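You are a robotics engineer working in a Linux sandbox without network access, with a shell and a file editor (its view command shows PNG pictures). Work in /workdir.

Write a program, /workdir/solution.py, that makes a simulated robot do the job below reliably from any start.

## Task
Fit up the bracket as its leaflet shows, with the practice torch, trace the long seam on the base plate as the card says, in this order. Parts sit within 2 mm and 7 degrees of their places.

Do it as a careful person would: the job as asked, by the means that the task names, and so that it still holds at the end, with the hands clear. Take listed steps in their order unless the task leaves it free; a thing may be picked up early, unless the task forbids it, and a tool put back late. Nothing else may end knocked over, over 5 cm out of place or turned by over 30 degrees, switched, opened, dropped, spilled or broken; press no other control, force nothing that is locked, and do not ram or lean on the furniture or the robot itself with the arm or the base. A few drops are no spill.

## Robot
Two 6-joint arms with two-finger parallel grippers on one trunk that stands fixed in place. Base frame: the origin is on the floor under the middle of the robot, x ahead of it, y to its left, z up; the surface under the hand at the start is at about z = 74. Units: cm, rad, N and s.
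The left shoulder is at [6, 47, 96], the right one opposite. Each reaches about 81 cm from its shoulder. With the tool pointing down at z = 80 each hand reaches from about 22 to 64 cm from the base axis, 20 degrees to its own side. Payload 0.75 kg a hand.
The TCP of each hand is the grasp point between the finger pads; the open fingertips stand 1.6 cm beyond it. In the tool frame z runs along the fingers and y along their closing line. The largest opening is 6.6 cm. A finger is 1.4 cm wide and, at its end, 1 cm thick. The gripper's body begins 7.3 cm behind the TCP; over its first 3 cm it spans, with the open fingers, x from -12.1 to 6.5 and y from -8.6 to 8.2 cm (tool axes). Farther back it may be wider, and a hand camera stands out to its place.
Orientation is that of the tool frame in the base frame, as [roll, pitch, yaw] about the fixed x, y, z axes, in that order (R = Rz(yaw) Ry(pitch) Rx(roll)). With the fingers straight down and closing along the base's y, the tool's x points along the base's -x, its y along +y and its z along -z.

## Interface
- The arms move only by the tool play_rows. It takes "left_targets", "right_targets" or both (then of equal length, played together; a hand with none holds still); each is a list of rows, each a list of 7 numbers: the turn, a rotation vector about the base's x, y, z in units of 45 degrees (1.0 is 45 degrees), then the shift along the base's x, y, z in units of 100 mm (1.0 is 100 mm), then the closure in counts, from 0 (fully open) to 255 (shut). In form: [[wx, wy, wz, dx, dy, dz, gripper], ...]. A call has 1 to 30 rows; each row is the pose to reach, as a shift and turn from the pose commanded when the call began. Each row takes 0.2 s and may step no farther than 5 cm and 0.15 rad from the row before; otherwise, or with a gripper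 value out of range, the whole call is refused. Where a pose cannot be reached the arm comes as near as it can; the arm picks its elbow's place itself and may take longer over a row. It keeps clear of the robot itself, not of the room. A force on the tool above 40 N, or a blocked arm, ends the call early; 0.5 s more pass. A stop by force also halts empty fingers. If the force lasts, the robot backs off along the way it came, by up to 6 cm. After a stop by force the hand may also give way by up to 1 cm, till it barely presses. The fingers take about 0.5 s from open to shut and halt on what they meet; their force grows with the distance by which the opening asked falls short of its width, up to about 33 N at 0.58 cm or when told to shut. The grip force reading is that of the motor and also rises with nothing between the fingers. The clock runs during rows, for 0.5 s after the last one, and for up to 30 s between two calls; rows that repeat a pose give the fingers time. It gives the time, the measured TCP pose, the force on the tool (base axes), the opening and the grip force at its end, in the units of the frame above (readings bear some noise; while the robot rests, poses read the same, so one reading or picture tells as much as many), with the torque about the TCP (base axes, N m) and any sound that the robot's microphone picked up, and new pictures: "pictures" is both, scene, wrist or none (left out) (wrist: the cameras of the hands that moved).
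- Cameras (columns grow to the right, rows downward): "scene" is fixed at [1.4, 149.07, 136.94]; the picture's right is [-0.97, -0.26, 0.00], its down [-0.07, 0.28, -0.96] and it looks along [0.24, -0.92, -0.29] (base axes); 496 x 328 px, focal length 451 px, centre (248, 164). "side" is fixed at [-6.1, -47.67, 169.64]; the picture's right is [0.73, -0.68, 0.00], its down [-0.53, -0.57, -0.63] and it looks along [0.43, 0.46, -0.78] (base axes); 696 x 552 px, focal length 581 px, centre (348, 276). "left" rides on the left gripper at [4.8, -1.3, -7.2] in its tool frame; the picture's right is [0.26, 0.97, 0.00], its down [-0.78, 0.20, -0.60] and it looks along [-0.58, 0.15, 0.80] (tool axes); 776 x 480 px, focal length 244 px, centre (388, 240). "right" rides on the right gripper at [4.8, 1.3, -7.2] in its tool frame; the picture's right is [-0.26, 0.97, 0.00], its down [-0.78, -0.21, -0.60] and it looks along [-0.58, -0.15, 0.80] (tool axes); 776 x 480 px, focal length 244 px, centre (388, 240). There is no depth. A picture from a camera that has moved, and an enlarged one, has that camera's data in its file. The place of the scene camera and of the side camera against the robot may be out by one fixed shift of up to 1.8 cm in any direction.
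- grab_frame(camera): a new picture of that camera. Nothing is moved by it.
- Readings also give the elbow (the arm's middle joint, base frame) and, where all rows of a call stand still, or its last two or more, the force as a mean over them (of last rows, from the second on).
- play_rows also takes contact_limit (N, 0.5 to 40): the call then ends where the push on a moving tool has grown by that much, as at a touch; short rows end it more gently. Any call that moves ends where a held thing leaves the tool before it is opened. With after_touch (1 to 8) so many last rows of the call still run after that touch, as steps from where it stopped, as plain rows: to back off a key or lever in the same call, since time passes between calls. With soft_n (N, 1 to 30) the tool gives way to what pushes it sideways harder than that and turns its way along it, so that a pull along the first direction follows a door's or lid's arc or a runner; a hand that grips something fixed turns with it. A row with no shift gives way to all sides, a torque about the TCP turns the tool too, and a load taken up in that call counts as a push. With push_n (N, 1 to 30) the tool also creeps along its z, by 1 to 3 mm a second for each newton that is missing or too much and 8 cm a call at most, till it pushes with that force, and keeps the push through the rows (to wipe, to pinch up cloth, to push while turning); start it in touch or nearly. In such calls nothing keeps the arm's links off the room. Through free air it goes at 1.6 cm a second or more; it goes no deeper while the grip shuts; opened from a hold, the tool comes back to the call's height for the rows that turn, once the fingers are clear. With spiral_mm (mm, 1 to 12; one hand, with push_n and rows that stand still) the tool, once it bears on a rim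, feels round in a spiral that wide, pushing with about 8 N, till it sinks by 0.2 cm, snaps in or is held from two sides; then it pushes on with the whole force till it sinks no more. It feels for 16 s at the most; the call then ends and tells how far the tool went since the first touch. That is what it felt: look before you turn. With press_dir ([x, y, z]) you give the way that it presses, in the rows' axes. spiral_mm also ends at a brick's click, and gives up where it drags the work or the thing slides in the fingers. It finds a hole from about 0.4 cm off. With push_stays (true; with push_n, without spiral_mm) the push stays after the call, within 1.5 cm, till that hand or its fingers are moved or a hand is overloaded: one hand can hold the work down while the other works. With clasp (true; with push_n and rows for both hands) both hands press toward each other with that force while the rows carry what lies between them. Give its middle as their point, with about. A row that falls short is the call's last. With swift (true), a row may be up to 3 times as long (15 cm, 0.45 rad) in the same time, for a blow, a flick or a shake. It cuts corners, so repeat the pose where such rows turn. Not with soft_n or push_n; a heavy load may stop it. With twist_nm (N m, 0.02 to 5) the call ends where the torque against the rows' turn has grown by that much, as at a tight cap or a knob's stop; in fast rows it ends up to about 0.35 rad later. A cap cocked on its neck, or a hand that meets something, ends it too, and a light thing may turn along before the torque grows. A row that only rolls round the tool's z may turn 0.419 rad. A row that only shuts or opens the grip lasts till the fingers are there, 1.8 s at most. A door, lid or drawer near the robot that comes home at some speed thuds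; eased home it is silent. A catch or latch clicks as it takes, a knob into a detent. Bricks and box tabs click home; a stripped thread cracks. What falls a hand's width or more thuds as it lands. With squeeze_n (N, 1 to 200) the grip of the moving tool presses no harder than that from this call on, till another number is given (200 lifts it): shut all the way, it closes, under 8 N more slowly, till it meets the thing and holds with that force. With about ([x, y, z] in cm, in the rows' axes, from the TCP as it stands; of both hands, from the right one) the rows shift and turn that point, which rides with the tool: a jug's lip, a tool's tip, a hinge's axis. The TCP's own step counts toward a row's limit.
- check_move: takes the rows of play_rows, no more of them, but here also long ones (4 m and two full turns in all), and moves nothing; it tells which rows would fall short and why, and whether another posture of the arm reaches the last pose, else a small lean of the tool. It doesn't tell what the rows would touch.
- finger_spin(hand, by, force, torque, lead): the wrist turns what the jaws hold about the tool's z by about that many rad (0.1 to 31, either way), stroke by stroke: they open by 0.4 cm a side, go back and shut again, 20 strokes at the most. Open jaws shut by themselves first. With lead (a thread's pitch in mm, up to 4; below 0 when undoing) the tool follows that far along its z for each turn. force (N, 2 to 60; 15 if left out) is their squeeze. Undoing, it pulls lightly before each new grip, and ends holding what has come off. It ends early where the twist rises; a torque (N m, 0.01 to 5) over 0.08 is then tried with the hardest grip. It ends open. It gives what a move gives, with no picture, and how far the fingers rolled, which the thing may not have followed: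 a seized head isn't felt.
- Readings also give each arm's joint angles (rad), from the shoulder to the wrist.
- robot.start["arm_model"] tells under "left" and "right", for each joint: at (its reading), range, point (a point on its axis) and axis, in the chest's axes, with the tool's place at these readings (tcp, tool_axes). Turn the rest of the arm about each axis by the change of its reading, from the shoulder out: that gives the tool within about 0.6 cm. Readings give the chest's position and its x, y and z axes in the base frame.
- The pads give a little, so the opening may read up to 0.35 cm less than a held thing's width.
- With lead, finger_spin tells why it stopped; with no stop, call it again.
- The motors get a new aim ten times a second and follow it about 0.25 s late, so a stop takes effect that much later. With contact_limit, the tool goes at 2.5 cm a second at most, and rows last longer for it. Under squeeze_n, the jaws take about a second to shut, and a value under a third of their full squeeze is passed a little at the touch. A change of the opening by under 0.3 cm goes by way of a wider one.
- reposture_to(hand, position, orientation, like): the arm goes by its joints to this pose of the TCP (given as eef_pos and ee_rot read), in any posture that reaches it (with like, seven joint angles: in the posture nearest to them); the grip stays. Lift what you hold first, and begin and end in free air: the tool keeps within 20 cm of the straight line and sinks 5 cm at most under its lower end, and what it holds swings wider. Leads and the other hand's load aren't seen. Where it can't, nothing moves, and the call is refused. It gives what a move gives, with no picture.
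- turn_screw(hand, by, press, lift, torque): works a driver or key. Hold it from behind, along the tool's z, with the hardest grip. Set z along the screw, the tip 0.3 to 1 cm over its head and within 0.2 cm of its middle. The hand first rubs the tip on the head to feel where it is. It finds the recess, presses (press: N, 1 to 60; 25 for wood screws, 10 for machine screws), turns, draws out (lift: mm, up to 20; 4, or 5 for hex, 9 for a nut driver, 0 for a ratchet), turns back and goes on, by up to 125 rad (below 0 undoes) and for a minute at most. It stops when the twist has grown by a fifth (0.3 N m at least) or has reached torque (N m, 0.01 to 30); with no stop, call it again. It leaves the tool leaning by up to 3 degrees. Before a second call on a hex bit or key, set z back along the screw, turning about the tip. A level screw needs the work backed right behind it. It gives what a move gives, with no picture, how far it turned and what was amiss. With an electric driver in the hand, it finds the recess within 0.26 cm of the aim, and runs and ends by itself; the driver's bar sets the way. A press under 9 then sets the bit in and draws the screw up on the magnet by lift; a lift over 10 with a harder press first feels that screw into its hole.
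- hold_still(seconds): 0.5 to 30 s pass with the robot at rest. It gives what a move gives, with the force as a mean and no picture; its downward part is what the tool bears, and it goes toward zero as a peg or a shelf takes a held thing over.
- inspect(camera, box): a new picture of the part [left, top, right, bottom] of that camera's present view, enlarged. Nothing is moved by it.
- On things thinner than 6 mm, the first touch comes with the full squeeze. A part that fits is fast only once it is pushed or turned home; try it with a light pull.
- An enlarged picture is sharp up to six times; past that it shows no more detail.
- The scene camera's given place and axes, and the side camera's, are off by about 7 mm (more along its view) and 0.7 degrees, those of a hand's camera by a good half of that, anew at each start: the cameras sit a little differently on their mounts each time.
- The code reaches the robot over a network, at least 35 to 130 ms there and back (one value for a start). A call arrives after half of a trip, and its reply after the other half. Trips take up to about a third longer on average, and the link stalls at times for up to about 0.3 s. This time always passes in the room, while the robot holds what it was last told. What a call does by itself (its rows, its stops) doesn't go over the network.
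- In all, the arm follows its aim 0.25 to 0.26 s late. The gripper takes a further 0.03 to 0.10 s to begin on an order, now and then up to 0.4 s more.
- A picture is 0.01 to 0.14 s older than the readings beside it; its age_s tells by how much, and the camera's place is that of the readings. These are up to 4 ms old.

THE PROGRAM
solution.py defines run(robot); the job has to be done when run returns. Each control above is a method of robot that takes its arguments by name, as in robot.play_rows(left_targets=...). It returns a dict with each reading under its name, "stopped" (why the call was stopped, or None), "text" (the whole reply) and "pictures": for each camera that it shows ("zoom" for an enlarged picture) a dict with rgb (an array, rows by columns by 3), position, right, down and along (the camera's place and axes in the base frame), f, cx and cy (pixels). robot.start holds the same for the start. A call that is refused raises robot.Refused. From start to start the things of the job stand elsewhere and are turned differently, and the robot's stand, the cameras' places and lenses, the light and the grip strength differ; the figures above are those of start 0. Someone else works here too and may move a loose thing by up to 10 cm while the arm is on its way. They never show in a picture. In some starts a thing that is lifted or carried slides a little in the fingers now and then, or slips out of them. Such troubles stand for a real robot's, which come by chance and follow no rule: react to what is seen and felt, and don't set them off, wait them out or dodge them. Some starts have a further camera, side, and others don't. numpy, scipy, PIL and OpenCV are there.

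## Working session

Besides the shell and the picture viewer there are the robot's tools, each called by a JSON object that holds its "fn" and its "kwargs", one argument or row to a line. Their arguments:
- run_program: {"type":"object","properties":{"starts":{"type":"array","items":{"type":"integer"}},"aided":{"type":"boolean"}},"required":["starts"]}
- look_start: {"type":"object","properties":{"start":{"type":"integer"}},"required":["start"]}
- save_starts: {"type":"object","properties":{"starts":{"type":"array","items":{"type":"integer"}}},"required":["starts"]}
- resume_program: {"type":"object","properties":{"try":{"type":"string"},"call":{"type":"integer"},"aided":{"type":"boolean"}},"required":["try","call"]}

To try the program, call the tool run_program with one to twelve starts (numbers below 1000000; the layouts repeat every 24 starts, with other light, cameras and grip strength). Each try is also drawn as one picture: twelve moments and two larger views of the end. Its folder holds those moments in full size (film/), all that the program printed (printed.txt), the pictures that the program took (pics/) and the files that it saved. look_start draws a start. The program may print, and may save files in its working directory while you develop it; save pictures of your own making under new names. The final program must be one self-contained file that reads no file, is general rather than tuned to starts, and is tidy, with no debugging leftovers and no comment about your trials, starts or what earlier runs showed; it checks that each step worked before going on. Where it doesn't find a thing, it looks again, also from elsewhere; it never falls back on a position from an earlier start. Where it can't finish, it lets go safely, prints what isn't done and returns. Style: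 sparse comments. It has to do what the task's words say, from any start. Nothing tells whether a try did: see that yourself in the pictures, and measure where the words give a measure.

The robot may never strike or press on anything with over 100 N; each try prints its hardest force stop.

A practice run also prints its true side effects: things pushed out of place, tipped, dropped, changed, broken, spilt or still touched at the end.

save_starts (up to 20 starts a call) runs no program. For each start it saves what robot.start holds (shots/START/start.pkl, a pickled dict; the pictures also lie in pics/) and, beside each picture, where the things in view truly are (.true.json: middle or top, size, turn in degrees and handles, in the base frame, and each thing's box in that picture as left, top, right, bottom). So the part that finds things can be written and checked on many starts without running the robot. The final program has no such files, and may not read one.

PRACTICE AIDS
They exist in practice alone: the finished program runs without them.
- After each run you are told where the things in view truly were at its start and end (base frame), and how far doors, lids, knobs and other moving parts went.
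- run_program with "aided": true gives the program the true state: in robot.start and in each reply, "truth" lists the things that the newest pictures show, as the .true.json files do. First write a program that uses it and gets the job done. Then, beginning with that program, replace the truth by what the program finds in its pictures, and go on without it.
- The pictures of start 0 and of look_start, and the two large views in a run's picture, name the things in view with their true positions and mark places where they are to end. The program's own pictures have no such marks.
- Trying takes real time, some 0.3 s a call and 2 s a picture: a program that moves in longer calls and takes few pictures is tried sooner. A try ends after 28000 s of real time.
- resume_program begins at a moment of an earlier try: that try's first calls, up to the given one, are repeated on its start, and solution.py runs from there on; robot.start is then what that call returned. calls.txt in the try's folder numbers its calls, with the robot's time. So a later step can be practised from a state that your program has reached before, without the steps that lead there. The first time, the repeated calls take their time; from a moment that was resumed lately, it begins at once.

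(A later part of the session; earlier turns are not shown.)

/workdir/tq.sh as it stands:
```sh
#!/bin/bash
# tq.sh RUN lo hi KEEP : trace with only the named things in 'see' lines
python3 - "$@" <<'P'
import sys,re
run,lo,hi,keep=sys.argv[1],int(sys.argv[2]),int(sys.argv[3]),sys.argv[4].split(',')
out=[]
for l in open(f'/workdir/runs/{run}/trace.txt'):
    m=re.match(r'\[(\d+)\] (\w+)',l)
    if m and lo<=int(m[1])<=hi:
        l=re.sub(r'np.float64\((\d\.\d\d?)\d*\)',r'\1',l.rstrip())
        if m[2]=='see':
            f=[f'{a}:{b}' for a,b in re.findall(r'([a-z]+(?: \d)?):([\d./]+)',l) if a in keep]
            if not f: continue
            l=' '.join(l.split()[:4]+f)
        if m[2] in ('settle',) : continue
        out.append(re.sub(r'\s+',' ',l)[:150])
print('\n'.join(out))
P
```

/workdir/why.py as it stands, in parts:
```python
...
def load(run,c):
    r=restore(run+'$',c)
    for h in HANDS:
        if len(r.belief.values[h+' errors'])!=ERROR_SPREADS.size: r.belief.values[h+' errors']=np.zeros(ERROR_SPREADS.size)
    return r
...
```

{"fn": "run_program", "kwargs": {
  "starts": [110,112,113,114,115,117,118,119,120,121],
  "aided": true
}}

```text
start 110: the program ran to its end; ended at 885 s after 467 calls; force stops 0; side effects: none; picture: runs/035_start110/film.png
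truly, at the start (base frame, cm): base plate middle [39.9, 3.9, 74.8], turned 23.0 degrees; web plate middle [58.5, 27.9, 77.9], turned -85.0 degrees; small gusset middle [47.8, 30.1, 77.5], turned 5.0 degrees; end plate middle [48.9, 23.8, 78.2], turned 5.0 degrees; red lock pin middle [57.9, 17.1, 76.1], turned -175.0 degrees; red lock pin middle [36.9, 15.1, 77.4], turned 136.0 degrees; practice torch middle [51.1, -36.4, 75.5], turned -76.0 degrees; teal mailer left inner wall middle [43.6, -53.4, 74.1], turned to -0.0 degrees (shut 90.0, open 0.0); teal mailer left wall top middle [43.6, -56.5, 74.1], turned to -0.0 degrees (shut 90.0, open 0.0); cream parts board middle [46.6, 26.8, 75.7], turned -85.0 degrees; torch run card middle [79.8, -29.2, 87.3], turned -73.0 degrees; teal mailer left outer wall middle [43.6, -59.7, 74.1], turned to -0.0 degrees (shut 90.0, open 0.0); teal mailer left front ear middle [35.7, -60.8, 74.1], turned to -0.0 degrees (shut 90.0, open 0.0)
truly, at the end (base frame, cm): base plate middle [56.6, -4.0, 77.1], turned -90.0 degrees; web plate middle [58.3, -3.5, 80.1], turned -90.0 degrees; small gusset middle [56.1, 1.8, 79.7], turned 0.0 degrees; end plate middle [56.6, -11.1, 80.4], turned -1.0 degrees; red lock pin middle [56.6, 5.7, 77.6], turned 0.0 degrees; red lock pin middle [56.6, -13.7, 77.6], turned 130.0 degrees; practice torch middle [51.3, -36.3, 75.5], turned -77.0 degrees; teal mailer left inner wall middle [43.6, -53.4, 74.1], turned to -0.0 degrees (shut 90.0, open 0.0); cream parts board middle [46.6, 26.8, 75.7], turned -84.0 degrees; teal mailer left wall top middle [43.6, -56.5, 74.1], turned to -0.0 degrees (shut 90.0, open 0.0); teal mailer left front ear middle [35.7, -60.8, 74.1], turned to -0.0 degrees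 (shut 90.0, open 0.0); teal mailer left outer wall middle [43.6, -59.7, 74.1], turned to -0.0 degrees (shut 90.0, open 0.0)
truly, parts that move: teal mailer left inner wall turns from 90 (shut) to 0 (open) degrees: -0 at the start, -0 to -0 on the way, -0 at the end; teal mailer left wall top turns from 90 (shut) to 0 (open) degrees: -0 at the start, -0 to -0 on the way, -0 at the end; teal mailer left outer wall turns from 90 (shut) to 0 (open) degrees: -0 at the start, -0 to -0 on the way, -0 at the end; teal mailer left front ear turns from 90 (shut) to 0 (open) degrees: -0 at the start, -0 to -0 on the way, -0 at the end; teal mailer left back ear turns from 90 (shut) to 0 (open) degrees: 0 at the start, 0 to 0 on the way, 0 at the end; teal mailer left lid wing turns from 90 (shut) to 0 (open) degrees: 0 at the start, 0 to 0 on the way, 0 at the end; teal mailer back wall turns from 90 (shut) to 0 (open) degrees: -0 at the start, -0 to -0 on the way, -0 at the end; teal mailer lid turns from 90 (shut) to 0 (open) degrees: -0 at the start, -0 to -0 on the way, -0 at the end

start 112: the program ran to its end; ended at 1058 s after 484 calls; force stops 0; side effects: none; picture: runs/035_start112/film.png
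truly, at the start (base frame, cm): base plate middle [39.6, 6.6, 76.7], turned -88.0 degrees; web plate middle [61.1, 7.5, 77.9], turned -88.0 degrees; small gusset middle [50.5, 10.2, 77.5], turned 2.0 degrees; end plate middle [51.2, 3.9, 78.2], turned 2.0 degrees; red lock pin middle [42.2, -8.5, 76.2], turned -79.0 degrees; red lock pin middle [30.1, 1.0, 76.2], turned -142.0 degrees; practice torch middle [54.8, -30.6, 75.6], turned -122.0 degrees; torch run card middle [77.4, -44.0, 87.3], turned -89.0 degrees
truly, at the end (base frame, cm): base plate middle [56.6, -24.0, 77.1], turned -90.0 degrees; web plate middle [58.3, -23.6, 80.1], turned -90.0 degrees; small gusset middle [56.1, -18.2, 79.7], turned 0.0 degrees; end plate middle [56.7, -31.1, 80.4], turned 0.0 degrees; red lock pin middle [56.6, -14.3, 77.6], turned -29.0 degrees; red lock pin middle [56.6, -33.7, 77.6], turned -115.0 degrees; practice torch middle [35.3, -24.5, 75.5], turned 8.0 degrees
truly, parts that move: teal mailer left inner wall turns from 90 (shut) to 0 (open) degrees: -0 at the start, -0 to -0 on the way, -0 at the end; teal mailer left wall top turns from 90 (shut) to 0 (open) degrees: -0 at the start, -0 to -0 on the way, -0 at the end

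start 113: the program ran to its end; ended at 974 s after 466 calls; force stops 0; side effects: none; picture: runs/035_start113/film.png
truly, at the start (base frame, cm): base plate middle [29.1, 15.5, 76.7], turned -90.0 degrees; web plate middle [50.6, 15.5, 77.9], turned -90.0 degrees; small gusset middle [40.1, 18.7, 77.5], turned 0.0 degrees; end plate middle [40.6, 12.3, 78.2], turned 0.0 degrees; red lock pin middle [51.9, 1.6, 75.3], turned 163.0 degrees; red lock pin middle [36.9, 29.4, 76.2], turned -9.0 degrees; practice torch middle [44.0, -27.4, 75.5], turned -113.0 degrees; cream parts board middle [38.6, 15.5, 75.7], turned -90.0 degrees; torch run card middle [67.8, -40.5, 87.3], turned -85.0 degrees; leaflet middle [65.3, 6.6, 87.3], turned -93.0 degrees
truly, at the end (base frame, cm): base plate middle [46.6, -14.0, 77.1], turned -90.0 degrees; web plate middle [48.3, -13.6, 80.1], turned -90.0 degrees; small gusset middle [46.1, -8.1, 79.7], turned 0.0 degrees; end plate middle [46.7, -21.1, 80.4], turned -1.0 degrees; red lock pin middle [46.6, -23.7, 77.6], turned -13.0 degrees; red lock pin middle [46.6, -4.3, 77.7], turned -151.0 degrees; practice torch middle [44.1, -27.4, 75.5], turned -121.0 degrees; cream parts board middle [38.3, 15.6, 75.7], turned -91.0 degrees; teal mailer left inner wall middle [33.6, -63.4, 74.1], turned to -0.0 degrees (shut 90.0, open 0.0); torch run card middle [67.8, -40.5, 87.3], turned -85.0 degrees
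truly, parts that move: teal mailer left inner wall turns from 90 (shut) to 0 (open) degrees: -0 at the start, -0 to -0 on the way, -0 at the end; teal mailer left back ear turns from 90 (shut) to 0 (open) degrees: 0 at the start, 0 to 0 on the way, 0 at the end; teal mailer left outer wall turns from 90 (shut) to 0 (open) degrees: -0 at the start, -0 to -0 on the way, -0 at the end; teal mailer left front ear turns from 90 (shut) to 0 (open) degrees: -0 at the start, -0 to -0 on the way, -0 at the end; teal mailer left lid wing turns from 90 (shut) to 0 (open) degrees: 0 at the start, 0 to 0 on the way, 0 at the end; teal mailer left wall top turns from 90 (shut) to 0 (open) degrees: -0 at the start, -0 to -0 on the way, -0 at the end

start 114: the program ran to its end; ended at 1327 s after 644 calls; force stops 0; side effects: none; picture: runs/035_start114/film.png
truly, at the start (base frame, cm): base plate middle [45.6, 35.0, 76.7], turned -94.0 degrees; web plate middle [67.0, 33.5, 77.9], turned -94.0 degrees; small gusset middle [56.8, 37.4, 77.5], turned -4.0 degrees; end plate middle [56.8, 31.0, 78.2], turned -4.0 degrees; red lock pin middle [63.5, 30.7, 77.4], turned -93.0 degrees; red lock pin middle [42.8, 17.3, 76.2], turned -46.0 degrees; practice torch middle [37.8, -5.5, 75.5], turned -34.0 degrees; cream parts board middle [55.1, 34.4, 75.7], turned -94.0 degrees
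truly, at the end (base frame, cm): base plate middle [56.7, 6.0, 77.1], turned -90.0 degrees; web plate middle [58.3, 6.4, 80.1], turned -90.0 degrees; small gusset middle [56.1, 11.8, 79.7], turned 0.0 degrees; end plate middle [56.6, -1.1, 80.4], turned -1.0 degrees; red lock pin middle [56.6, 15.7, 77.7], turned -151.0 degrees; red lock pin middle [56.6, -3.7, 77.6], turned -124.0 degrees; practice torch middle [38.1, -5.1, 75.5], turned -34.0 degrees; teal mailer left inner wall middle [43.6, -43.4, 74.1], turned to -0.0 degrees (shut 90.0, open 0.0); teal mailer left front ear middle [35.7, -50.7, 74.1], turned to -0.0 degrees (shut 90.0, open 0.0); teal mailer left wall top middle [43.6, -46.5, 74.1], turned to -0.0 degrees (shut 90.0, open 0.0); teal mailer left outer wall middle [43.6, -49.7, 74.1], turned to -0.0 degrees (shut 90.0, open 0.0); teal mailer left back ear middle [51.5, -50.7, 74.1], turned to 0.0 degrees (shut 90.0, open 0.0); cream parts board middle [55.1, 34.4, 75.7], turned -94.0 degrees; teal mailer front wall middle [35.6, -62.0, 74.1], turned to 0.0 degrees (shut 90.0, open 0.0); teal mailer middle [43.6, -62.0, 74.1], turned -90.0 degrees
truly, parts that move: teal mailer left inner wall turns from 90 (shut) to 0 (open) degrees: -0 at the start, -0 to -0 on the way, -0 at the end; teal mailer left front ear turns from 90 (shut) to 0 (open) degrees: -0 at the start, -0 to -0 on the way, -0 at the end; teal mailer left outer wall turns from 90 (shut) to 0 (open) degrees: -0 at the start, -0 to -0 on the way, -0 at the end; teal mailer left back ear turns from 90 (shut) to 0 (open) degrees: 0 at the start, 0 to 0 on the way, 0 at the end; teal mailer front wall turns from 90 (shut) to 0 (open) degrees: 0 at the start, 0 to 0 on the way, 0 at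 the end; teal mailer left lid wing turns from 90 (shut) to 0 (open) degrees: 0 at the start, 0 to 0 on the way, 0 at the end; teal mailer left wall top turns from 90 (shut) to 0 (open) degrees: -0 at the start, -0 to -0 on the way, -0 at the end; teal mailer back wall turns from 90 (shut) to 0 (open) degrees: -0 at the start, -0 to -0 on the way, -0 at the end

start 115: the program ran to its end; ended at 1223 s after 521 calls; force stops 0; side effects: none; picture: runs/035_start115/film.png
truly, at the start (base frame, cm): base plate middle [39.4, -16.7, 74.9], turned -176.0 degrees; web plate middle [60.0, 15.0, 77.9], turned -84.0 degrees; small gusset middle [49.3, 17.1, 77.5], turned 6.0 degrees; end plate middle [50.4, 10.8, 78.2], turned 6.0 degrees; red lock pin middle [65.7, 14.9, 74.9], turned -83.0 degrees; red lock pin middle [30.9, -23.9, 76.2], turned 176.0 degrees; practice torch middle [32.3, -49.7, 75.5], turned 143.0 degrees; teal mailer left inner wall middle [38.6, -63.4, 74.1], turned to -0.0 degrees (shut 90.0, open 0.0); teal mailer left wall top middle [38.6, -66.5, 74.1], turned to -0.0 degrees (shut 90.0, open 0.0); torch run card middle [74.8, -41.7, 87.3], turned -84.0 degrees; teal mailer left outer wall middle [38.6, -69.7, 74.1], turned to -0.0 degrees (shut 90.0, open 0.0); teal mailer left back ear middle [46.5, -70.8, 74.1], turned to 0.0 degrees (shut 90.0, open 0.0); teal mailer left front ear middle [30.7, -70.8, 74.1], turned to -0.0 degrees (shut 90.0, open 0.0)
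truly, at the end (base frame, cm): base plate middle [51.7, -13.9, 77.1], turned -90.0 degrees; web plate middle [35.1, -10.9, 74.2], turned 151.0 degrees; small gusset middle [49.3, 17.1, 77.5], turned 6.0 degrees; end plate middle [50.5, 10.8, 78.2], turned 6.0 degrees; red lock pin middle [51.6, -4.3, 77.6], turned -105.0 degrees; red lock pin middle [51.6, -23.7, 77.7], turned -171.0 degrees; practice torch middle [32.3, -49.7, 75.5], turned 143.0 degrees; teal mailer left inner wall middle [38.6, -63.4, 74.1], turned to -0.0 degrees (shut 90.0, open 0.0)
truly, parts that move: teal mailer left inner wall turns from 90 (shut) to 0 (open) degrees: -0 at the start, -0 to -0 on the way, -0 at the end; teal mailer left wall top turns from 90 (shut) to 0 (open) degrees: -0 at the start, -0 to -0 on the way, -0 at the end; teal mailer left outer wall turns from 90 (shut) to 0 (open) degrees: -0 at the start, -0 to -0 on the way, -0 at the end; teal mailer left back ear turns from 90 (shut) to 0 (open) degrees: 0 at the start, 0 to 0 on the way, 0 at the end; teal mailer left front ear turns from 90 (shut) to 0 (open) degrees: -0 at the start, -0 to -0 on the way, -0 at the end; teal mailer front wall turns from 90 (shut) to 0 (open) degrees: 0 at the start, 0 to 0 on the way, 0 at the end; teal mailer left lid wing turns from 90 (shut) to 0 (open) degrees: 0 at the start, 0 to 0 on the way, 0 at the end; teal mailer back wall turns from 90 (shut) to 0 (open) degrees: -0 at the start, -0 to -0 on the way, -0 at the end
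Stopped: web
Not done: web, gusset, end, seam

start 117: the program ran to its end; ended at 963 s after 500 calls; force stops 0; side effects: none; picture: runs/035_start117/film.png
truly, at the start (base frame, cm): base plate middle [35.6, 8.8, 76.7], turned -88.0 degrees; web plate middle [57.1, 9.6, 77.9], turned -88.0 degrees; small gusset middle [46.5, 12.4, 77.5], turned 2.0 degrees; end plate middle [47.2, 6.0, 78.2], turned 2.0 degrees; red lock pin middle [38.6, -9.7, 76.2], turned 163.0 degrees; red lock pin middle [41.6, 1.9, 77.4], turned 18.0 degrees; practice torch middle [53.4, -18.1, 76.7], turned 63.0 degrees; cream parts board middle [45.1, 9.2, 75.7], turned -88.0 degrees; leaflet middle [73.9, 2.7, 87.3], turned -88.0 degrees
truly, at the end (base frame, cm): base plate middle [46.6, -18.9, 77.1], turned -90.0 degrees; web plate middle [48.3, -18.5, 80.1], turned -90.0 degrees; small gusset middle [46.1, -13.1, 79.7], turned 0.0 degrees; end plate middle [46.7, -26.0, 80.4], turned 0.0 degrees; red lock pin middle [46.6, -28.7, 77.6], turned 111.0 degrees; red lock pin middle [46.6, -9.3, 77.6], turned 18.0 degrees; practice torch middle [33.4, -34.4, 75.5], turned -99.0 degrees
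truly, parts that move: teal mailer left inner wall turns from 90 (shut) to 0 (open) degrees: -0 at the start, -0 to -0 on the way, -0 at the end; teal mailer left outer wall turns from 90 (shut) to 0 (open) degrees: -0 at the start, -0 to -0 on the way, -0 at the end; teal mailer left wall top turns from 90 (shut) to 0 (open) degrees: -0 at the start, -0 to -0 on the way, -0 at the end

start 118: the program ran to its end; ended at 931 s after 473 calls; force stops 0; side effects: none; picture: runs/035_start118/film.png
truly, at the start (base frame, cm): base plate middle [32.3, 12.1, 76.7], turned -96.0 degrees; web plate middle [53.6, 9.8, 77.9], turned -96.0 degrees; small gusset middle [43.6, 14.1, 77.5], turned -6.0 degrees; end plate middle [43.3, 7.7, 78.2], turned -6.0 degrees; red lock pin middle [47.9, 3.8, 77.4], turned 18.0 degrees; red lock pin middle [62.3, 17.7, 76.2], turned -176.0 degrees; practice torch middle [36.4, -21.9, 75.5], turned 152.0 degrees; cream parts board middle [41.7, 11.0, 75.7], turned -96.0 degrees; torch run card middle [70.7, -40.8, 87.3], turned -90.0 degrees
truly, at the end (base frame, cm): base plate middle [51.6, -18.9, 77.1], turned -90.0 degrees; web plate middle [53.3, -18.6, 80.1], turned -90.0 degrees; small gusset middle [51.0, -13.1, 79.7], turned 0.0 degrees; end plate middle [51.7, -26.1, 80.4], turned 0.0 degrees; red lock pin middle [51.6, -28.7, 77.6], turned 30.0 degrees; red lock pin middle [51.6, -9.3, 77.6], turned -178.0 degrees; practice torch middle [36.5, -21.9, 75.5], turned 152.0 degrees
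truly, parts that move: teal mailer left inner wall turns from 90 (shut) to 0 (open) degrees: -0 at the start, -0 to -0 on the way, -0 at the end; teal mailer left wall top turns from 90 (shut) to 0 (open) degrees: -0 at the start, -0 to -0 on the way, -0 at the end; teal mailer left back ear turns from 90 (shut) to 0 (open) degrees: 0 at the start, 0 to 0 on the way, 0 at the end

start 119: the program ran to its end; ended at 2290 s after 981 calls; force stops 0; side effects: none; picture: runs/035_start119/film.png
truly, at the start (base frame, cm): base plate middle [32.0, 12.9, 76.7], turned -95.0 degrees; web plate middle [53.5, 11.0, 77.9], turned -95.0 degrees; small gusset middle [43.3, 15.1, 77.5], turned -5.0 degrees; end plate middle [43.2, 8.7, 78.2], turned -5.0 degrees; red lock pin middle [60.1, 4.6, 76.2], turned -180.0 degrees; red lock pin middle [39.5, 26.2, 76.2], turned -38.0 degrees; practice torch middle [38.7, -46.4, 75.5], turned -15.0 degrees
truly, at the end (base frame, cm): base plate middle [51.7, -18.9, 77.1], turned -90.0 degrees; web plate middle [53.3, -18.5, 80.1], turned -90.0 degrees; small gusset middle [51.1, -13.1, 79.7], turned 0.0 degrees; end plate middle [43.3, 8.6, 78.2], turned -6.0 degrees; red lock pin middle [51.6, -9.3, 77.7], turned -14.0 degrees; red lock pin middle [51.6, -28.7, 77.6], turned -73.0 degrees; practice torch middle [38.7, -46.4, 75.5], turned -15.0 degrees
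truly, parts that move: teal mailer left inner wall turns from 90 (shut) to 0 (open) degrees: -0 at the start, -0 to -0 on the way, -0 at the end; teal mailer left wall top turns from 90 (shut) to 0 (open) degrees: -0 at the start, -0 to -0 on the way, -0 at the end; teal mailer left outer wall turns from 90 (shut) to 0 (open) degrees: -0 at the start, -0 to -0 on the way, -0 at the end; teal mailer left front ear turns from 90 (shut) to 0 (open) degrees: -0 at the start, -0 to -0 on the way, -0 at the end; teal mailer left back ear turns from 90 (shut) to 0 (open) degrees: 0 at the start, 0 to 0 on the way, 0 at the end; teal mailer left lid wing turns from 90 (shut) to 0 (open) degrees: 0 at the start, 0 to 0 on the way, 0 at the end; cell door turns from 0 (shut) to 95 (open) degrees: 0 at the start, 0 to 0 on the way, 0 at the end
Stopped: no way to move the end
Not done: end, seam

start 120: the program ran to its end; ended at 1315 s after 619 calls; force stops 0; side effects: none; picture: runs/035_start120/film.png
truly, at the start (base frame, cm): base plate middle [39.8, -9.4, 74.9], turned -60.0 degrees; web plate middle [53.7, 16.4, 77.9], turned -88.0 degrees; small gusset middle [43.1, 19.2, 77.5], turned 2.0 degrees; end plate middle [43.8, 12.8, 78.2], turned 2.0 degrees; red lock pin middle [27.9, 25.5, 77.4], turned 150.0 degrees; red lock pin middle [62.2, 21.7, 76.2], turned 34.0 degrees; practice torch middle [46.5, -37.8, 76.4], turned -48.0 degrees; cream parts board middle [41.7, 15.9, 75.7], turned -88.0 degrees; torch run card middle [69.4, -32.9, 87.3], turned -98.0 degrees
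truly, at the end (base frame, cm): base plate middle [51.7, -13.9, 77.1], turned -90.0 degrees; web plate middle [53.3, -13.5, 80.1], turned -90.0 degrees; small gusset middle [51.1, -8.1, 79.7], turned 0.0 degrees; end plate middle [51.6, -21.1, 80.4], turned 0.0 degrees; red lock pin middle [51.6, -4.3, 77.6], turned 13.0 degrees; red lock pin middle [51.6, -23.7, 77.6], turned 107.0 degrees; practice torch middle [51.5, -42.3, 75.5], turned 21.0 degrees; teal mailer left inner wall middle [38.6, -63.4, 74.1], turned to -0.0 degrees (shut 90.0, open 0.0); cream parts board middle [41.7, 15.9, 75.7], turned -88.0 degrees
truly, parts that move: teal mailer left inner wall turns from 90 (shut) to 0 (open) degrees: -0 at the start, -0 to -0 on the way, -0 at the end; teal mailer left wall top turns from 90 (shut) to 0 (open) degrees: -0 at the start, -0 to -0 on the way, -0 at the end; teal mailer left back ear turns from 90 (shut) to 0 (open) degrees: 0 at the start, 0 to 0 on the way, 0 at the end; teal mailer left outer wall turns from 90 (shut) to 0 (open) degrees: -0 at the start, -0 to -0 on the way, -0 at the end; teal mailer left lid wing turns from 90 (shut) to 0 (open) degrees: 0 at the start, 0 to 0 on the way, 0 at the end; teal mailer left front ear turns from 90 (shut) to 0 (open) degrees: -0 at the start, -0 to -0 on the way, -0 at the end; teal mailer back wall turns from 90 (shut) to 0 (open) degrees: -0 at the start, -0 to -0 on the way, -0 at the end; teal mailer lid turns from 90 (shut) to 0 (open) degrees: -0 at the start, -0 to -0 on the way, -0 at the end

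start 121: the program ran to its end; ended at 925 s after 461 calls; force stops 0; side effects: none; picture: runs/035_start121/film.png
truly, at the start (base frame, cm): base plate middle [42.2, 4.5, 76.7], turned -86.0 degrees; web plate middle [63.7, 5.9, 77.9], turned -86.0 degrees; small gusset middle [53.0, 8.4, 77.5], turned 4.0 degrees; end plate middle [53.9, 2.0, 78.2], turned 4.0 degrees; red lock pin middle [46.8, -12.1, 76.2], turned -128.0 degrees; red lock pin middle [43.6, -35.6, 76.2], turned 137.0 degrees; practice torch middle [41.6, -27.1, 75.5], turned -81.0 degrees; torch run card middle [71.0, -44.2, 87.3], turned -106.0 degrees
truly, at the end (base frame, cm): base plate middle [56.7, -24.0, 77.1], turned -90.0 degrees; web plate middle [58.3, -23.6, 80.1], turned -90.0 degrees; small gusset middle [56.1, -18.2, 79.7], turned 0.0 degrees; end plate middle [56.7, -31.2, 80.4], turned 0.0 degrees; red lock pin middle [56.6, -33.7, 77.6], turned 146.0 degrees; red lock pin middle [56.6, -14.3, 77.6], turned -73.0 degrees; practice torch middle [41.9, -26.9, 75.5], turned -81.0 degrees
truly, parts that move: teal mailer left inner wall turns from 90 (shut) to 0 (open) degrees: -0 at the start, -0 to -0 on the way, -0 at the end; teal mailer left outer wall turns from 90 (shut) to 0 (open) degrees: -0 at the start, -0 to -0 on the way, -0 at the end; teal mailer left wall top turns from 90 (shut) to 0 (open) degrees: -0 at the start, -0 to -0 on the way, -0 at the end
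```

```bash
cd /workdir; python3 sm.py 035
```

```text
start110 |52 base passR |111 pin 0 snap |158 pin 1 snap |200 web passR |264 gusset |303 end passR |361 seam tip0.33 bead1.0/1.0 cpu204
start112 misstorch |52 base passR |136 pin 0 snap |185 pin 1 snap |232 web passR |290 gusset passR slid |348 end slid |388 seam !393 Lost('torch') |410 seam tip0.41 bead1.0/1.0 cpu219
start113 |48 base passR |113 pin 0 snap |154 pin 1 layR snap |226 web |268 gusset passR |330 end |374 seam tip0.39 bead1.0/1.0 cpu384
start114 misspin1 |47 base |86 pin 0 snap |126 pin 0 snap |171 web |208 gusset |249 end passR passL slid |335 seam slid tip1.71 STOP slid tip0.5 STOP slid tip2.36 slid |498 web |514 gusset |530 end |558 seam tip0.4 bead1.0/1.0 cpu276
start115 misstorch,base,pin1 misspin1 |89 base |134 pin 0 snap |178 pin 1 passR passL snap |321 web passL thud STOP !338 Lost('web') missweb |366 web !366 Trouble('no way to move the web') |379 web !379 Trouble('no way to move the web') |389 web !389 Trouble('no way to move the web') |399 web !399 Trouble('no way to move the web') |409 web shoved !421 Lost('web') |434 web STOP !444 Lost('web') |457 web passR STOP !470 Lost('web') |482 web passL STOP !496 Lost('web') |508 web STOP !518 Lost('web') cpu429
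start117 |49 base passR |132 pin 0 snap |178 pin 0 snap |221 web passR |282 gusset passR |345 end |402 seam tip0.3 bead1.0/1.0 cpu213
start118 misspin1 |48 base passR |106 pin 0 snap |153 pin 1 snap |198 web passR |298 gusset passR |357 end |394 seam tip0.32 bead1.0/1.0 cpu204
start119 misstorch |61 base passR |115 pin 0 passR snap |178 pin 0 layR thud STOP !191 Lost('pin 0') |205 pin 0 snap |247 web passR |306 gusset passR |365 end STOP !377 Lost('end') missend !495 Trouble('not found: end') missend !604 Trouble('not found: end') missend |641 end !646 Lost('end') missend !759 Trouble('not found: end') missend |850 end !850 Trouble('no way to move the end') missend |951 end !951 Trouble('no way to move the end') |961 end !961 T ... end') |979 end !979 Trouble('no way to move the end') cpu936
start120 |51 base |123 pin 0 snap |170 pin 0 layR snap |243 web passR |307 gusset passR thud STOP !321 Lost('gusset') missgusset |372 gusset !382 Lost('gusset') missgusset |413 gusset passR |476 end slid |518 seam tip0.39 bead1.0/1.0 cpu477
start121 missrest,pin1 missrest |67 base passR |124 pin 0 snap |171 pin 1 snap |217 web passR |278 gusset passR slid |338 end |375 seam tip0.36 bead1.0/1.0 cpu188
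```

```bash
cd /workdir && bash tq.sh 035_start119 365 392 end | cut -c1-140; cat > tt.py <<'E'
import sys,pickle
L=pickle.load(open(f'/workdir/runs/{sys.argv[1]}/log.pkl','rb'));last=None
for c in range(int(sys.argv[3]),min(int(sys.argv[4])+1,len(L))):
    v=[(t['centre'],t['yaw'],t.get('tilt')) for t in L[c][2].get('truth',[]) or [] if sys.argv[2] in t['name']]
    if v and v!=last: print(c,v);last=v
E
python3 tt.py 035_start119 'end plate' 360 981; grep -E "(hunt|trial) end" runs/035_start119/trace.txt | awk -F'[][]' '$2>=377 && $2<=470' | cut -c1-110 | head -24
```

```text
[365] hunt web ['web'] [0.83 0.98] [-0. 0. 1.]
[365] hunt gusset ['gusset'] [0.74 0.89] [-0. -0.01 1. ]
[365] seated [-0. -0.01 -0. 0.12 0.02 0.01]
[365] STEP end
[365] plan end 3.3 pick right w5.2 c2.6 z[ 0. 0.71 -0.71] p[ 0. -0.68 3.58] (1.3s)
[366] grip right 6.6 -> 6.59 F[-0.3 -0.1 -0.2]
[368] travel left [ 35.6 39.97 110.23] tilt 19 q[-0.25 -0.45 1.9 0. 1.35 0. ]
[371] travel right [44.32 5.42 81.56] tilt 45 q[ 0.83 0.86 1.26 0.89 0.57 -1.41]
[372] see right x1.6 end:0.80/0.11
[373] slide right miss [-0.02 -0.08 0.11] F[ 1.9 1.6 -0.1]
[374] see right x1.4 end:0.86/0.01
[375] slide right miss [ 0.04 -0.07 -0.09] F[-0.9 -0.3 -0.2]
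[376] grip right 0.0 -> 5.11 F[0. 0.4 0.2]
[377] STOP stopped in row 9 (right hand): the held thing left the tool; the commanded pose is now the measured one
[377] TROUBLE Lost('end')
[378] grip left 6.6 -> 6.57 F[ 0.7 -1. 1.5]
[379] travel left [ 23.74 8.62 114.36] tilt 25 q[-1.33 0. 1.34 0.33 1.49 -0.57]
[380] grip right 6.6 -> 6.6 F[ 2. 2.9 -0.7]
[381] travel left [ 35.3 39.78 110.03] tilt 19 q[-0.25 -0.45 1.9 0. 1.35 0. ]
[384] travel right [ 23.17 -18.13 114.1 ] tilt 21 q[ 1.27 -0.21 1.57 -0.35 1.59 0.68]
[390] search end [([58.0, 11.0], 0.76), ([55.0, 6.0], 0.74), ([57.0, 7.0], 0.73), ([58.0, 13.0], 0.73), ([56.0, 13.0], 0.72)]
[392] fine [0.46 0.46 0.45 0.42 0.42 0.41]
[392] see left x6.0 end:0.47/0.00
[392] see right x6.0 end:0.58/0.75
[392] trial end [57.11 13.88 76.18] [-0.73 0.65 0.21] [0.58 0.47] True
[392] see left x6.0 end:0.49/0.00
[392] see right x6.0 end:0.57/0.70
[392] trial end [56.82 12.81 76.39] [-0.72 0.65 0.26] [0.57 0.49] True
[392] see left x6.0 end:0.47/0.00
[392] see right x6.0 end:0.57/0.45
[392] trial end [56.21 12.5 77.08] [-0.73 0.65 0.24] [0.57 0.47] False
[392] see left x6.0 end:0.58/0.61
[392] see right x6.0 end:0.37/0.00
[392] trial end [55.32 8.92 77.87] [ 0.78 0.62 -0.1 ] [0.58 0.37] False
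360 [([43.2, 8.7, 78.2], -5.0, 0)]
376 [([43.3, 8.7, 78.2], -5.0, 0)]
377 [([43.3, 8.6, 78.2], -6.0, 0)]
[392] trial end [57.11 13.88 76.18] [-0.73  0.65  0.21] [0.58 0.47] True
[392] trial end [56.82 12.81 76.39] [-0.72  0.65  0.26] [0.57 0.49] True
[392] trial end [56.21 12.5  77.08] [-0.73  0.65  0.24] [0.57 0.47] False
[392] trial end [55.32  8.92 77.87] [ 0.78  0.62 -0.1 ] [0.58 0.37] False
[394] trial end [56.12  7.38 76.55] [0.67 0.61 0.42] [0.63 0.35] False
[394] trial end [56.93  6.54 75.41] [-0.67 -0.61  0.42] [0.59 0.49] True
[394] trial end [56.1   6.85 75.72] [-0.76 -0.65  0.1 ] [0.45 0.1 ] True
[396] trial end [55.9  12.36 77.37] [-0.52  0.61  0.6 ] [0.56 0.45] False
[396] trial end [56.76 12.21 76.31] [-0.73  0.64  0.22] [0.58 0.47] True
[396] trial end [55.84 11.56 77.34] [-0.48  0.61  0.62] [0.57 0.41] False
[396] trial end [56.48  9.07 76.23] [-0.08  0.61  0.79] [0.62 0.35] False
[404] trial end [44.71  8.78 75.15] [-0.02  0.09  1.  ] [0.4  0.33] False
[404] trial end [44.66  8.75 75.14] [ 0. -0.  1.] [0.91 0.69] False
[404] trial end [44.71  9.09 74.55] [0.11 0.28 0.96] [0.63 0.31] False
[404] trial end [47.15 10.16 77.78] [ 0.87 -0.49 -0.04] [0.41 0.3 ] False
[406] trial end [44.68  8.78 75.12] [0. 0. 1.] [0.9  0.83] False
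[406] trial end [47.13 10.86 77.06] [-0.65  0.75 -0.1 ] [0.4  0.37] False
[406] trial end [44.61  8.76 75.13] [ 0.03 -0.65  0.76] [0.51 0.36] False
[406] trial end [47.1  10.78 76.79] [ 0.68 -0.73 -0.07] [0.38 0.35] False
[407] trial end [31.31 28.   73.92] [-0.23  0.88  0.41] [0.76] False
[407] trial end [33.13 25.33 75.31] [-0.27  0.89  0.36] [0.73] True
[407] trial end [32.51 27.09 74.37] [-0.19  0.89  0.42] [0.72] True
[407] trial end [35.81 22.94 76.39] [-0.35 -0.89 -0.3 ] [0.59] False
[415] trial end [58.11 15.01 75.15] [-0.35  0.69  0.64] [0.63 0.31] True
```

```bash
cd /workdir && python3 tt.py 035_start115 'web' 178 521 | awk 'NR%1==0' | tail -32 | cut -c1-70 | paste - - ; grep -E "plan web|shove|STOP|TROUBLE|grip .* 0.0 " runs/035_start115/trace.txt | awk -F'[][]' '$2>=178' | cut -c1-125 | sed 's/; the comm.*//'
```

```text
199 [([37.2, -4.6, 92.0], -4.0, 16)]	202 [([37.2, -4.6, 92.1], -4.0, 16)]
208 [([37.2, -4.6, 92.2], -4.0, 16)]	209 [([37.2, -4.6, 92.2], -5.0, 16)]
210 [([37.3, -4.6, 92.2], -5.0, 16)]	211 [([37.3, -4.6, 92.3], -5.0, 16)]
214 [([37.3, -4.6, 92.4], -4.0, 16)]	216 [([39.3, -7.3, 96.0], 104.0, 93)]
217 [([34.8, -12.5, 78.2], 120.0, 90)]	218 [([34.8, -12.4, 78.3], 120.0, 90)]
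222 [([34.7, -12.4, 75.4], 119.0, 90)]	223 [([34.6, -12.5, 74.9], 120.0, 90)]
224 [([34.7, -12.4, 74.9], 120.0, 90)]	225 [([34.7, -12.3, 74.8], 120.0, 90)]
226 [([34.7, -12.3, 74.2], 120.0, 90)]	334 [([34.7, -12.4, 74.3], 120.0, 90)]
335 [([34.6, -12.4, 77.3], 120.0, 90)]	337 [([34.7, -12.4, 77.3], 120.0, 90)]
338 [([34.7, -2.1, 74.9], 156.0, 102)]	417 [([35.5, -2.9, 74.9], 154.0, 102)]
418 [([37.0, -4.4, 74.2], 153.0, 90)]	419 [([37.1, -4.5, 74.2], 153.0, 90)]
444 [([36.8, -4.9, 74.2], 154.0, 90)]	465 [([36.8, -4.8, 74.3], 154.0, 90)]
466 [([36.8, -4.8, 77.3], 155.0, 90)]	468 [([36.8, -4.9, 77.3], 154.0, 90)]
470 [([34.7, -11.5, 74.2], 156.0, 90)]	491 [([34.7, -11.4, 74.3], 156.0, 90)]
492 [([34.6, -11.5, 77.1], 156.0, 90)]	496 [([34.8, -11.0, 74.2], 151.0, 90)]
517 [([34.8, -11.0, 74.3], 151.0, 90)]	518 [([35.1, -10.9, 74.2], 151.0, 90)]
[178] plan web 8.4 pick left w0.5 c1.7 z[ 0.71  0.   -0.71] p[-2.58  0.    5.48] (5.2s)
[178] plan web 8.4 pick left w0.5 c1.7 z[ 0.71  0.   -0.71] p[-2.58  0.    5.48] (4.8s)
[190] grip left 0.0 -> 0.47 F[-1.2  0.1  0.6] 
[192] plan web 5.5 pass right w6.0 c3.1 z[-0.26  0.97  0.  ] p[ 0.31 -1.15  3.  ] (4.1s)
[207] grip right 0.0 -> 5.97 F[ 0.5  0.3 -0.4] 
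[213] plan web 0.7 finish right w6.0 cinf z[-0.25  0.97  0.  ] p[ 0.22 -1.09  3.01] (3.5s)
[245] grip left 0.0 -> 1.67 F[ 2.2 -1.1 -1. ] 
[262] grip right 0.0 -> 4.3 F[ 0.6 -1.3 -0.7] 
[283] grip left 0.0 -> 1.68 F[-1.6  1.9 -0.1] 
[321] plan web 14.4 pick right w6.0 c5.2 z[-0.26  0.97  0.  ] p[ 0.44 -1.66  3.  ] (4.0s)
[334] grip right 0.0 -> 5.97 F[-0.1 -0.8 -0.1] 
[337] plan web 7.6 pass left w0.5 c1.7 z[0.5  0.   0.87] p[-2.92  0.    0.84] (3.8s)
[338] STOP stopped in row 21 (right hand): the held thing left the tool
[338] TROUBLE Lost('web')
[366] plan web inf finish left w0.5 c3.7 z[1. 0. 0.] p[-5.85  0.   -0.1 ] 
[366] TROUBLE Trouble('no way to move the web')
[379] plan web inf finish left w0.5 c3.7 z[1. 0. 0.] p[-5.85  0.   -0.1 ] 
[379] TROUBLE Trouble('no way to move the web')
[389] plan web inf finish left w0.5 c3.7 z[1. 0. 0.] p[-5.85  0.   -0.1 ] 
[389] TROUBLE Trouble('no way to move the web')
[399] plan web inf finish left w0.5 c3.7 z[1. 0. 0.] p[-5.85  0.   -0.1 ] 
[399] TROUBLE Trouble('no way to move the web')
[409] plan web inf finish left w0.5 c3.7 z[1. 0. 0.] p[-5.85  0.   -0.1 ] 
[409] shove web left [ 0.    0.   -0.18  4.56 -1.25  0.  ] 16.0 16.84882792771342
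[409] shove web right [ 0.    0.   -0.18  4.56 -1.25  0.  ] 16.0 16.55575160947795
[418] shoved [-0.41  0.22 -0.26] [-2.1  0.7  0.6] [38.58 -3.92 75.45]
[421] TROUBLE Lost('web')
[434] plan web 11.5 pick left w6.0 c6.3 z[ 0.5  -0.87  0.  ] p[-0.33  1.77  3.  ] (2.8s)
[443] grip left 0.0 -> 5.96 F[ 1.6 -3.   0.4] 
[444] STOP stopped in row 4 (left hand): the held thing left the tool
[444] TROUBLE Lost('web')
[457] plan web 12.3 pick left w6.0 c6.3 z[-0.5  -0.87  0.  ] p[0.33 1.77 3.  ] (2.7s)
[465] grip left 0.0 -> 5.94 F[-0.6  1.2  0.3] 
[469] plan web 4.2 pass right w0.5 c2.1 z[-0.5   0.   -0.87] p[4.76 0.   5.14] (1.1s)
[470] STOP stopped in row 14 (left hand): the held thing left the tool
[470] TROUBLE Lost('web')
[482] plan web 13.2 pick right w6.0 c4.9 z[-0. -1.  0.] p[0.   1.53 3.  ] (5.3s)
[491] grip right 0.0 -> 5.96 F[2.1 3.2 0.9] 
[495] plan web 7.2 pass left w0.5 c1.7 z[ 0.5   0.   -0.87] p[-3.03  0.    5.15] (3.4s)
[496] STOP stopped in row 9 (right hand): the held thing left the tool
[496] TROUBLE Lost('web')
[508] plan web 13.2 pick right w6.0 c4.9 z[-0. -1.  0.] p[0.   1.53 3.  ] (6.2s)
[517] grip right 0.0 -> 5.97 F[ 1.2  1.7 -0.2] 
[518] STOP stopped in row 9 (right hand): the held thing left the tool
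[518] TROUBLE Lost('web')
```

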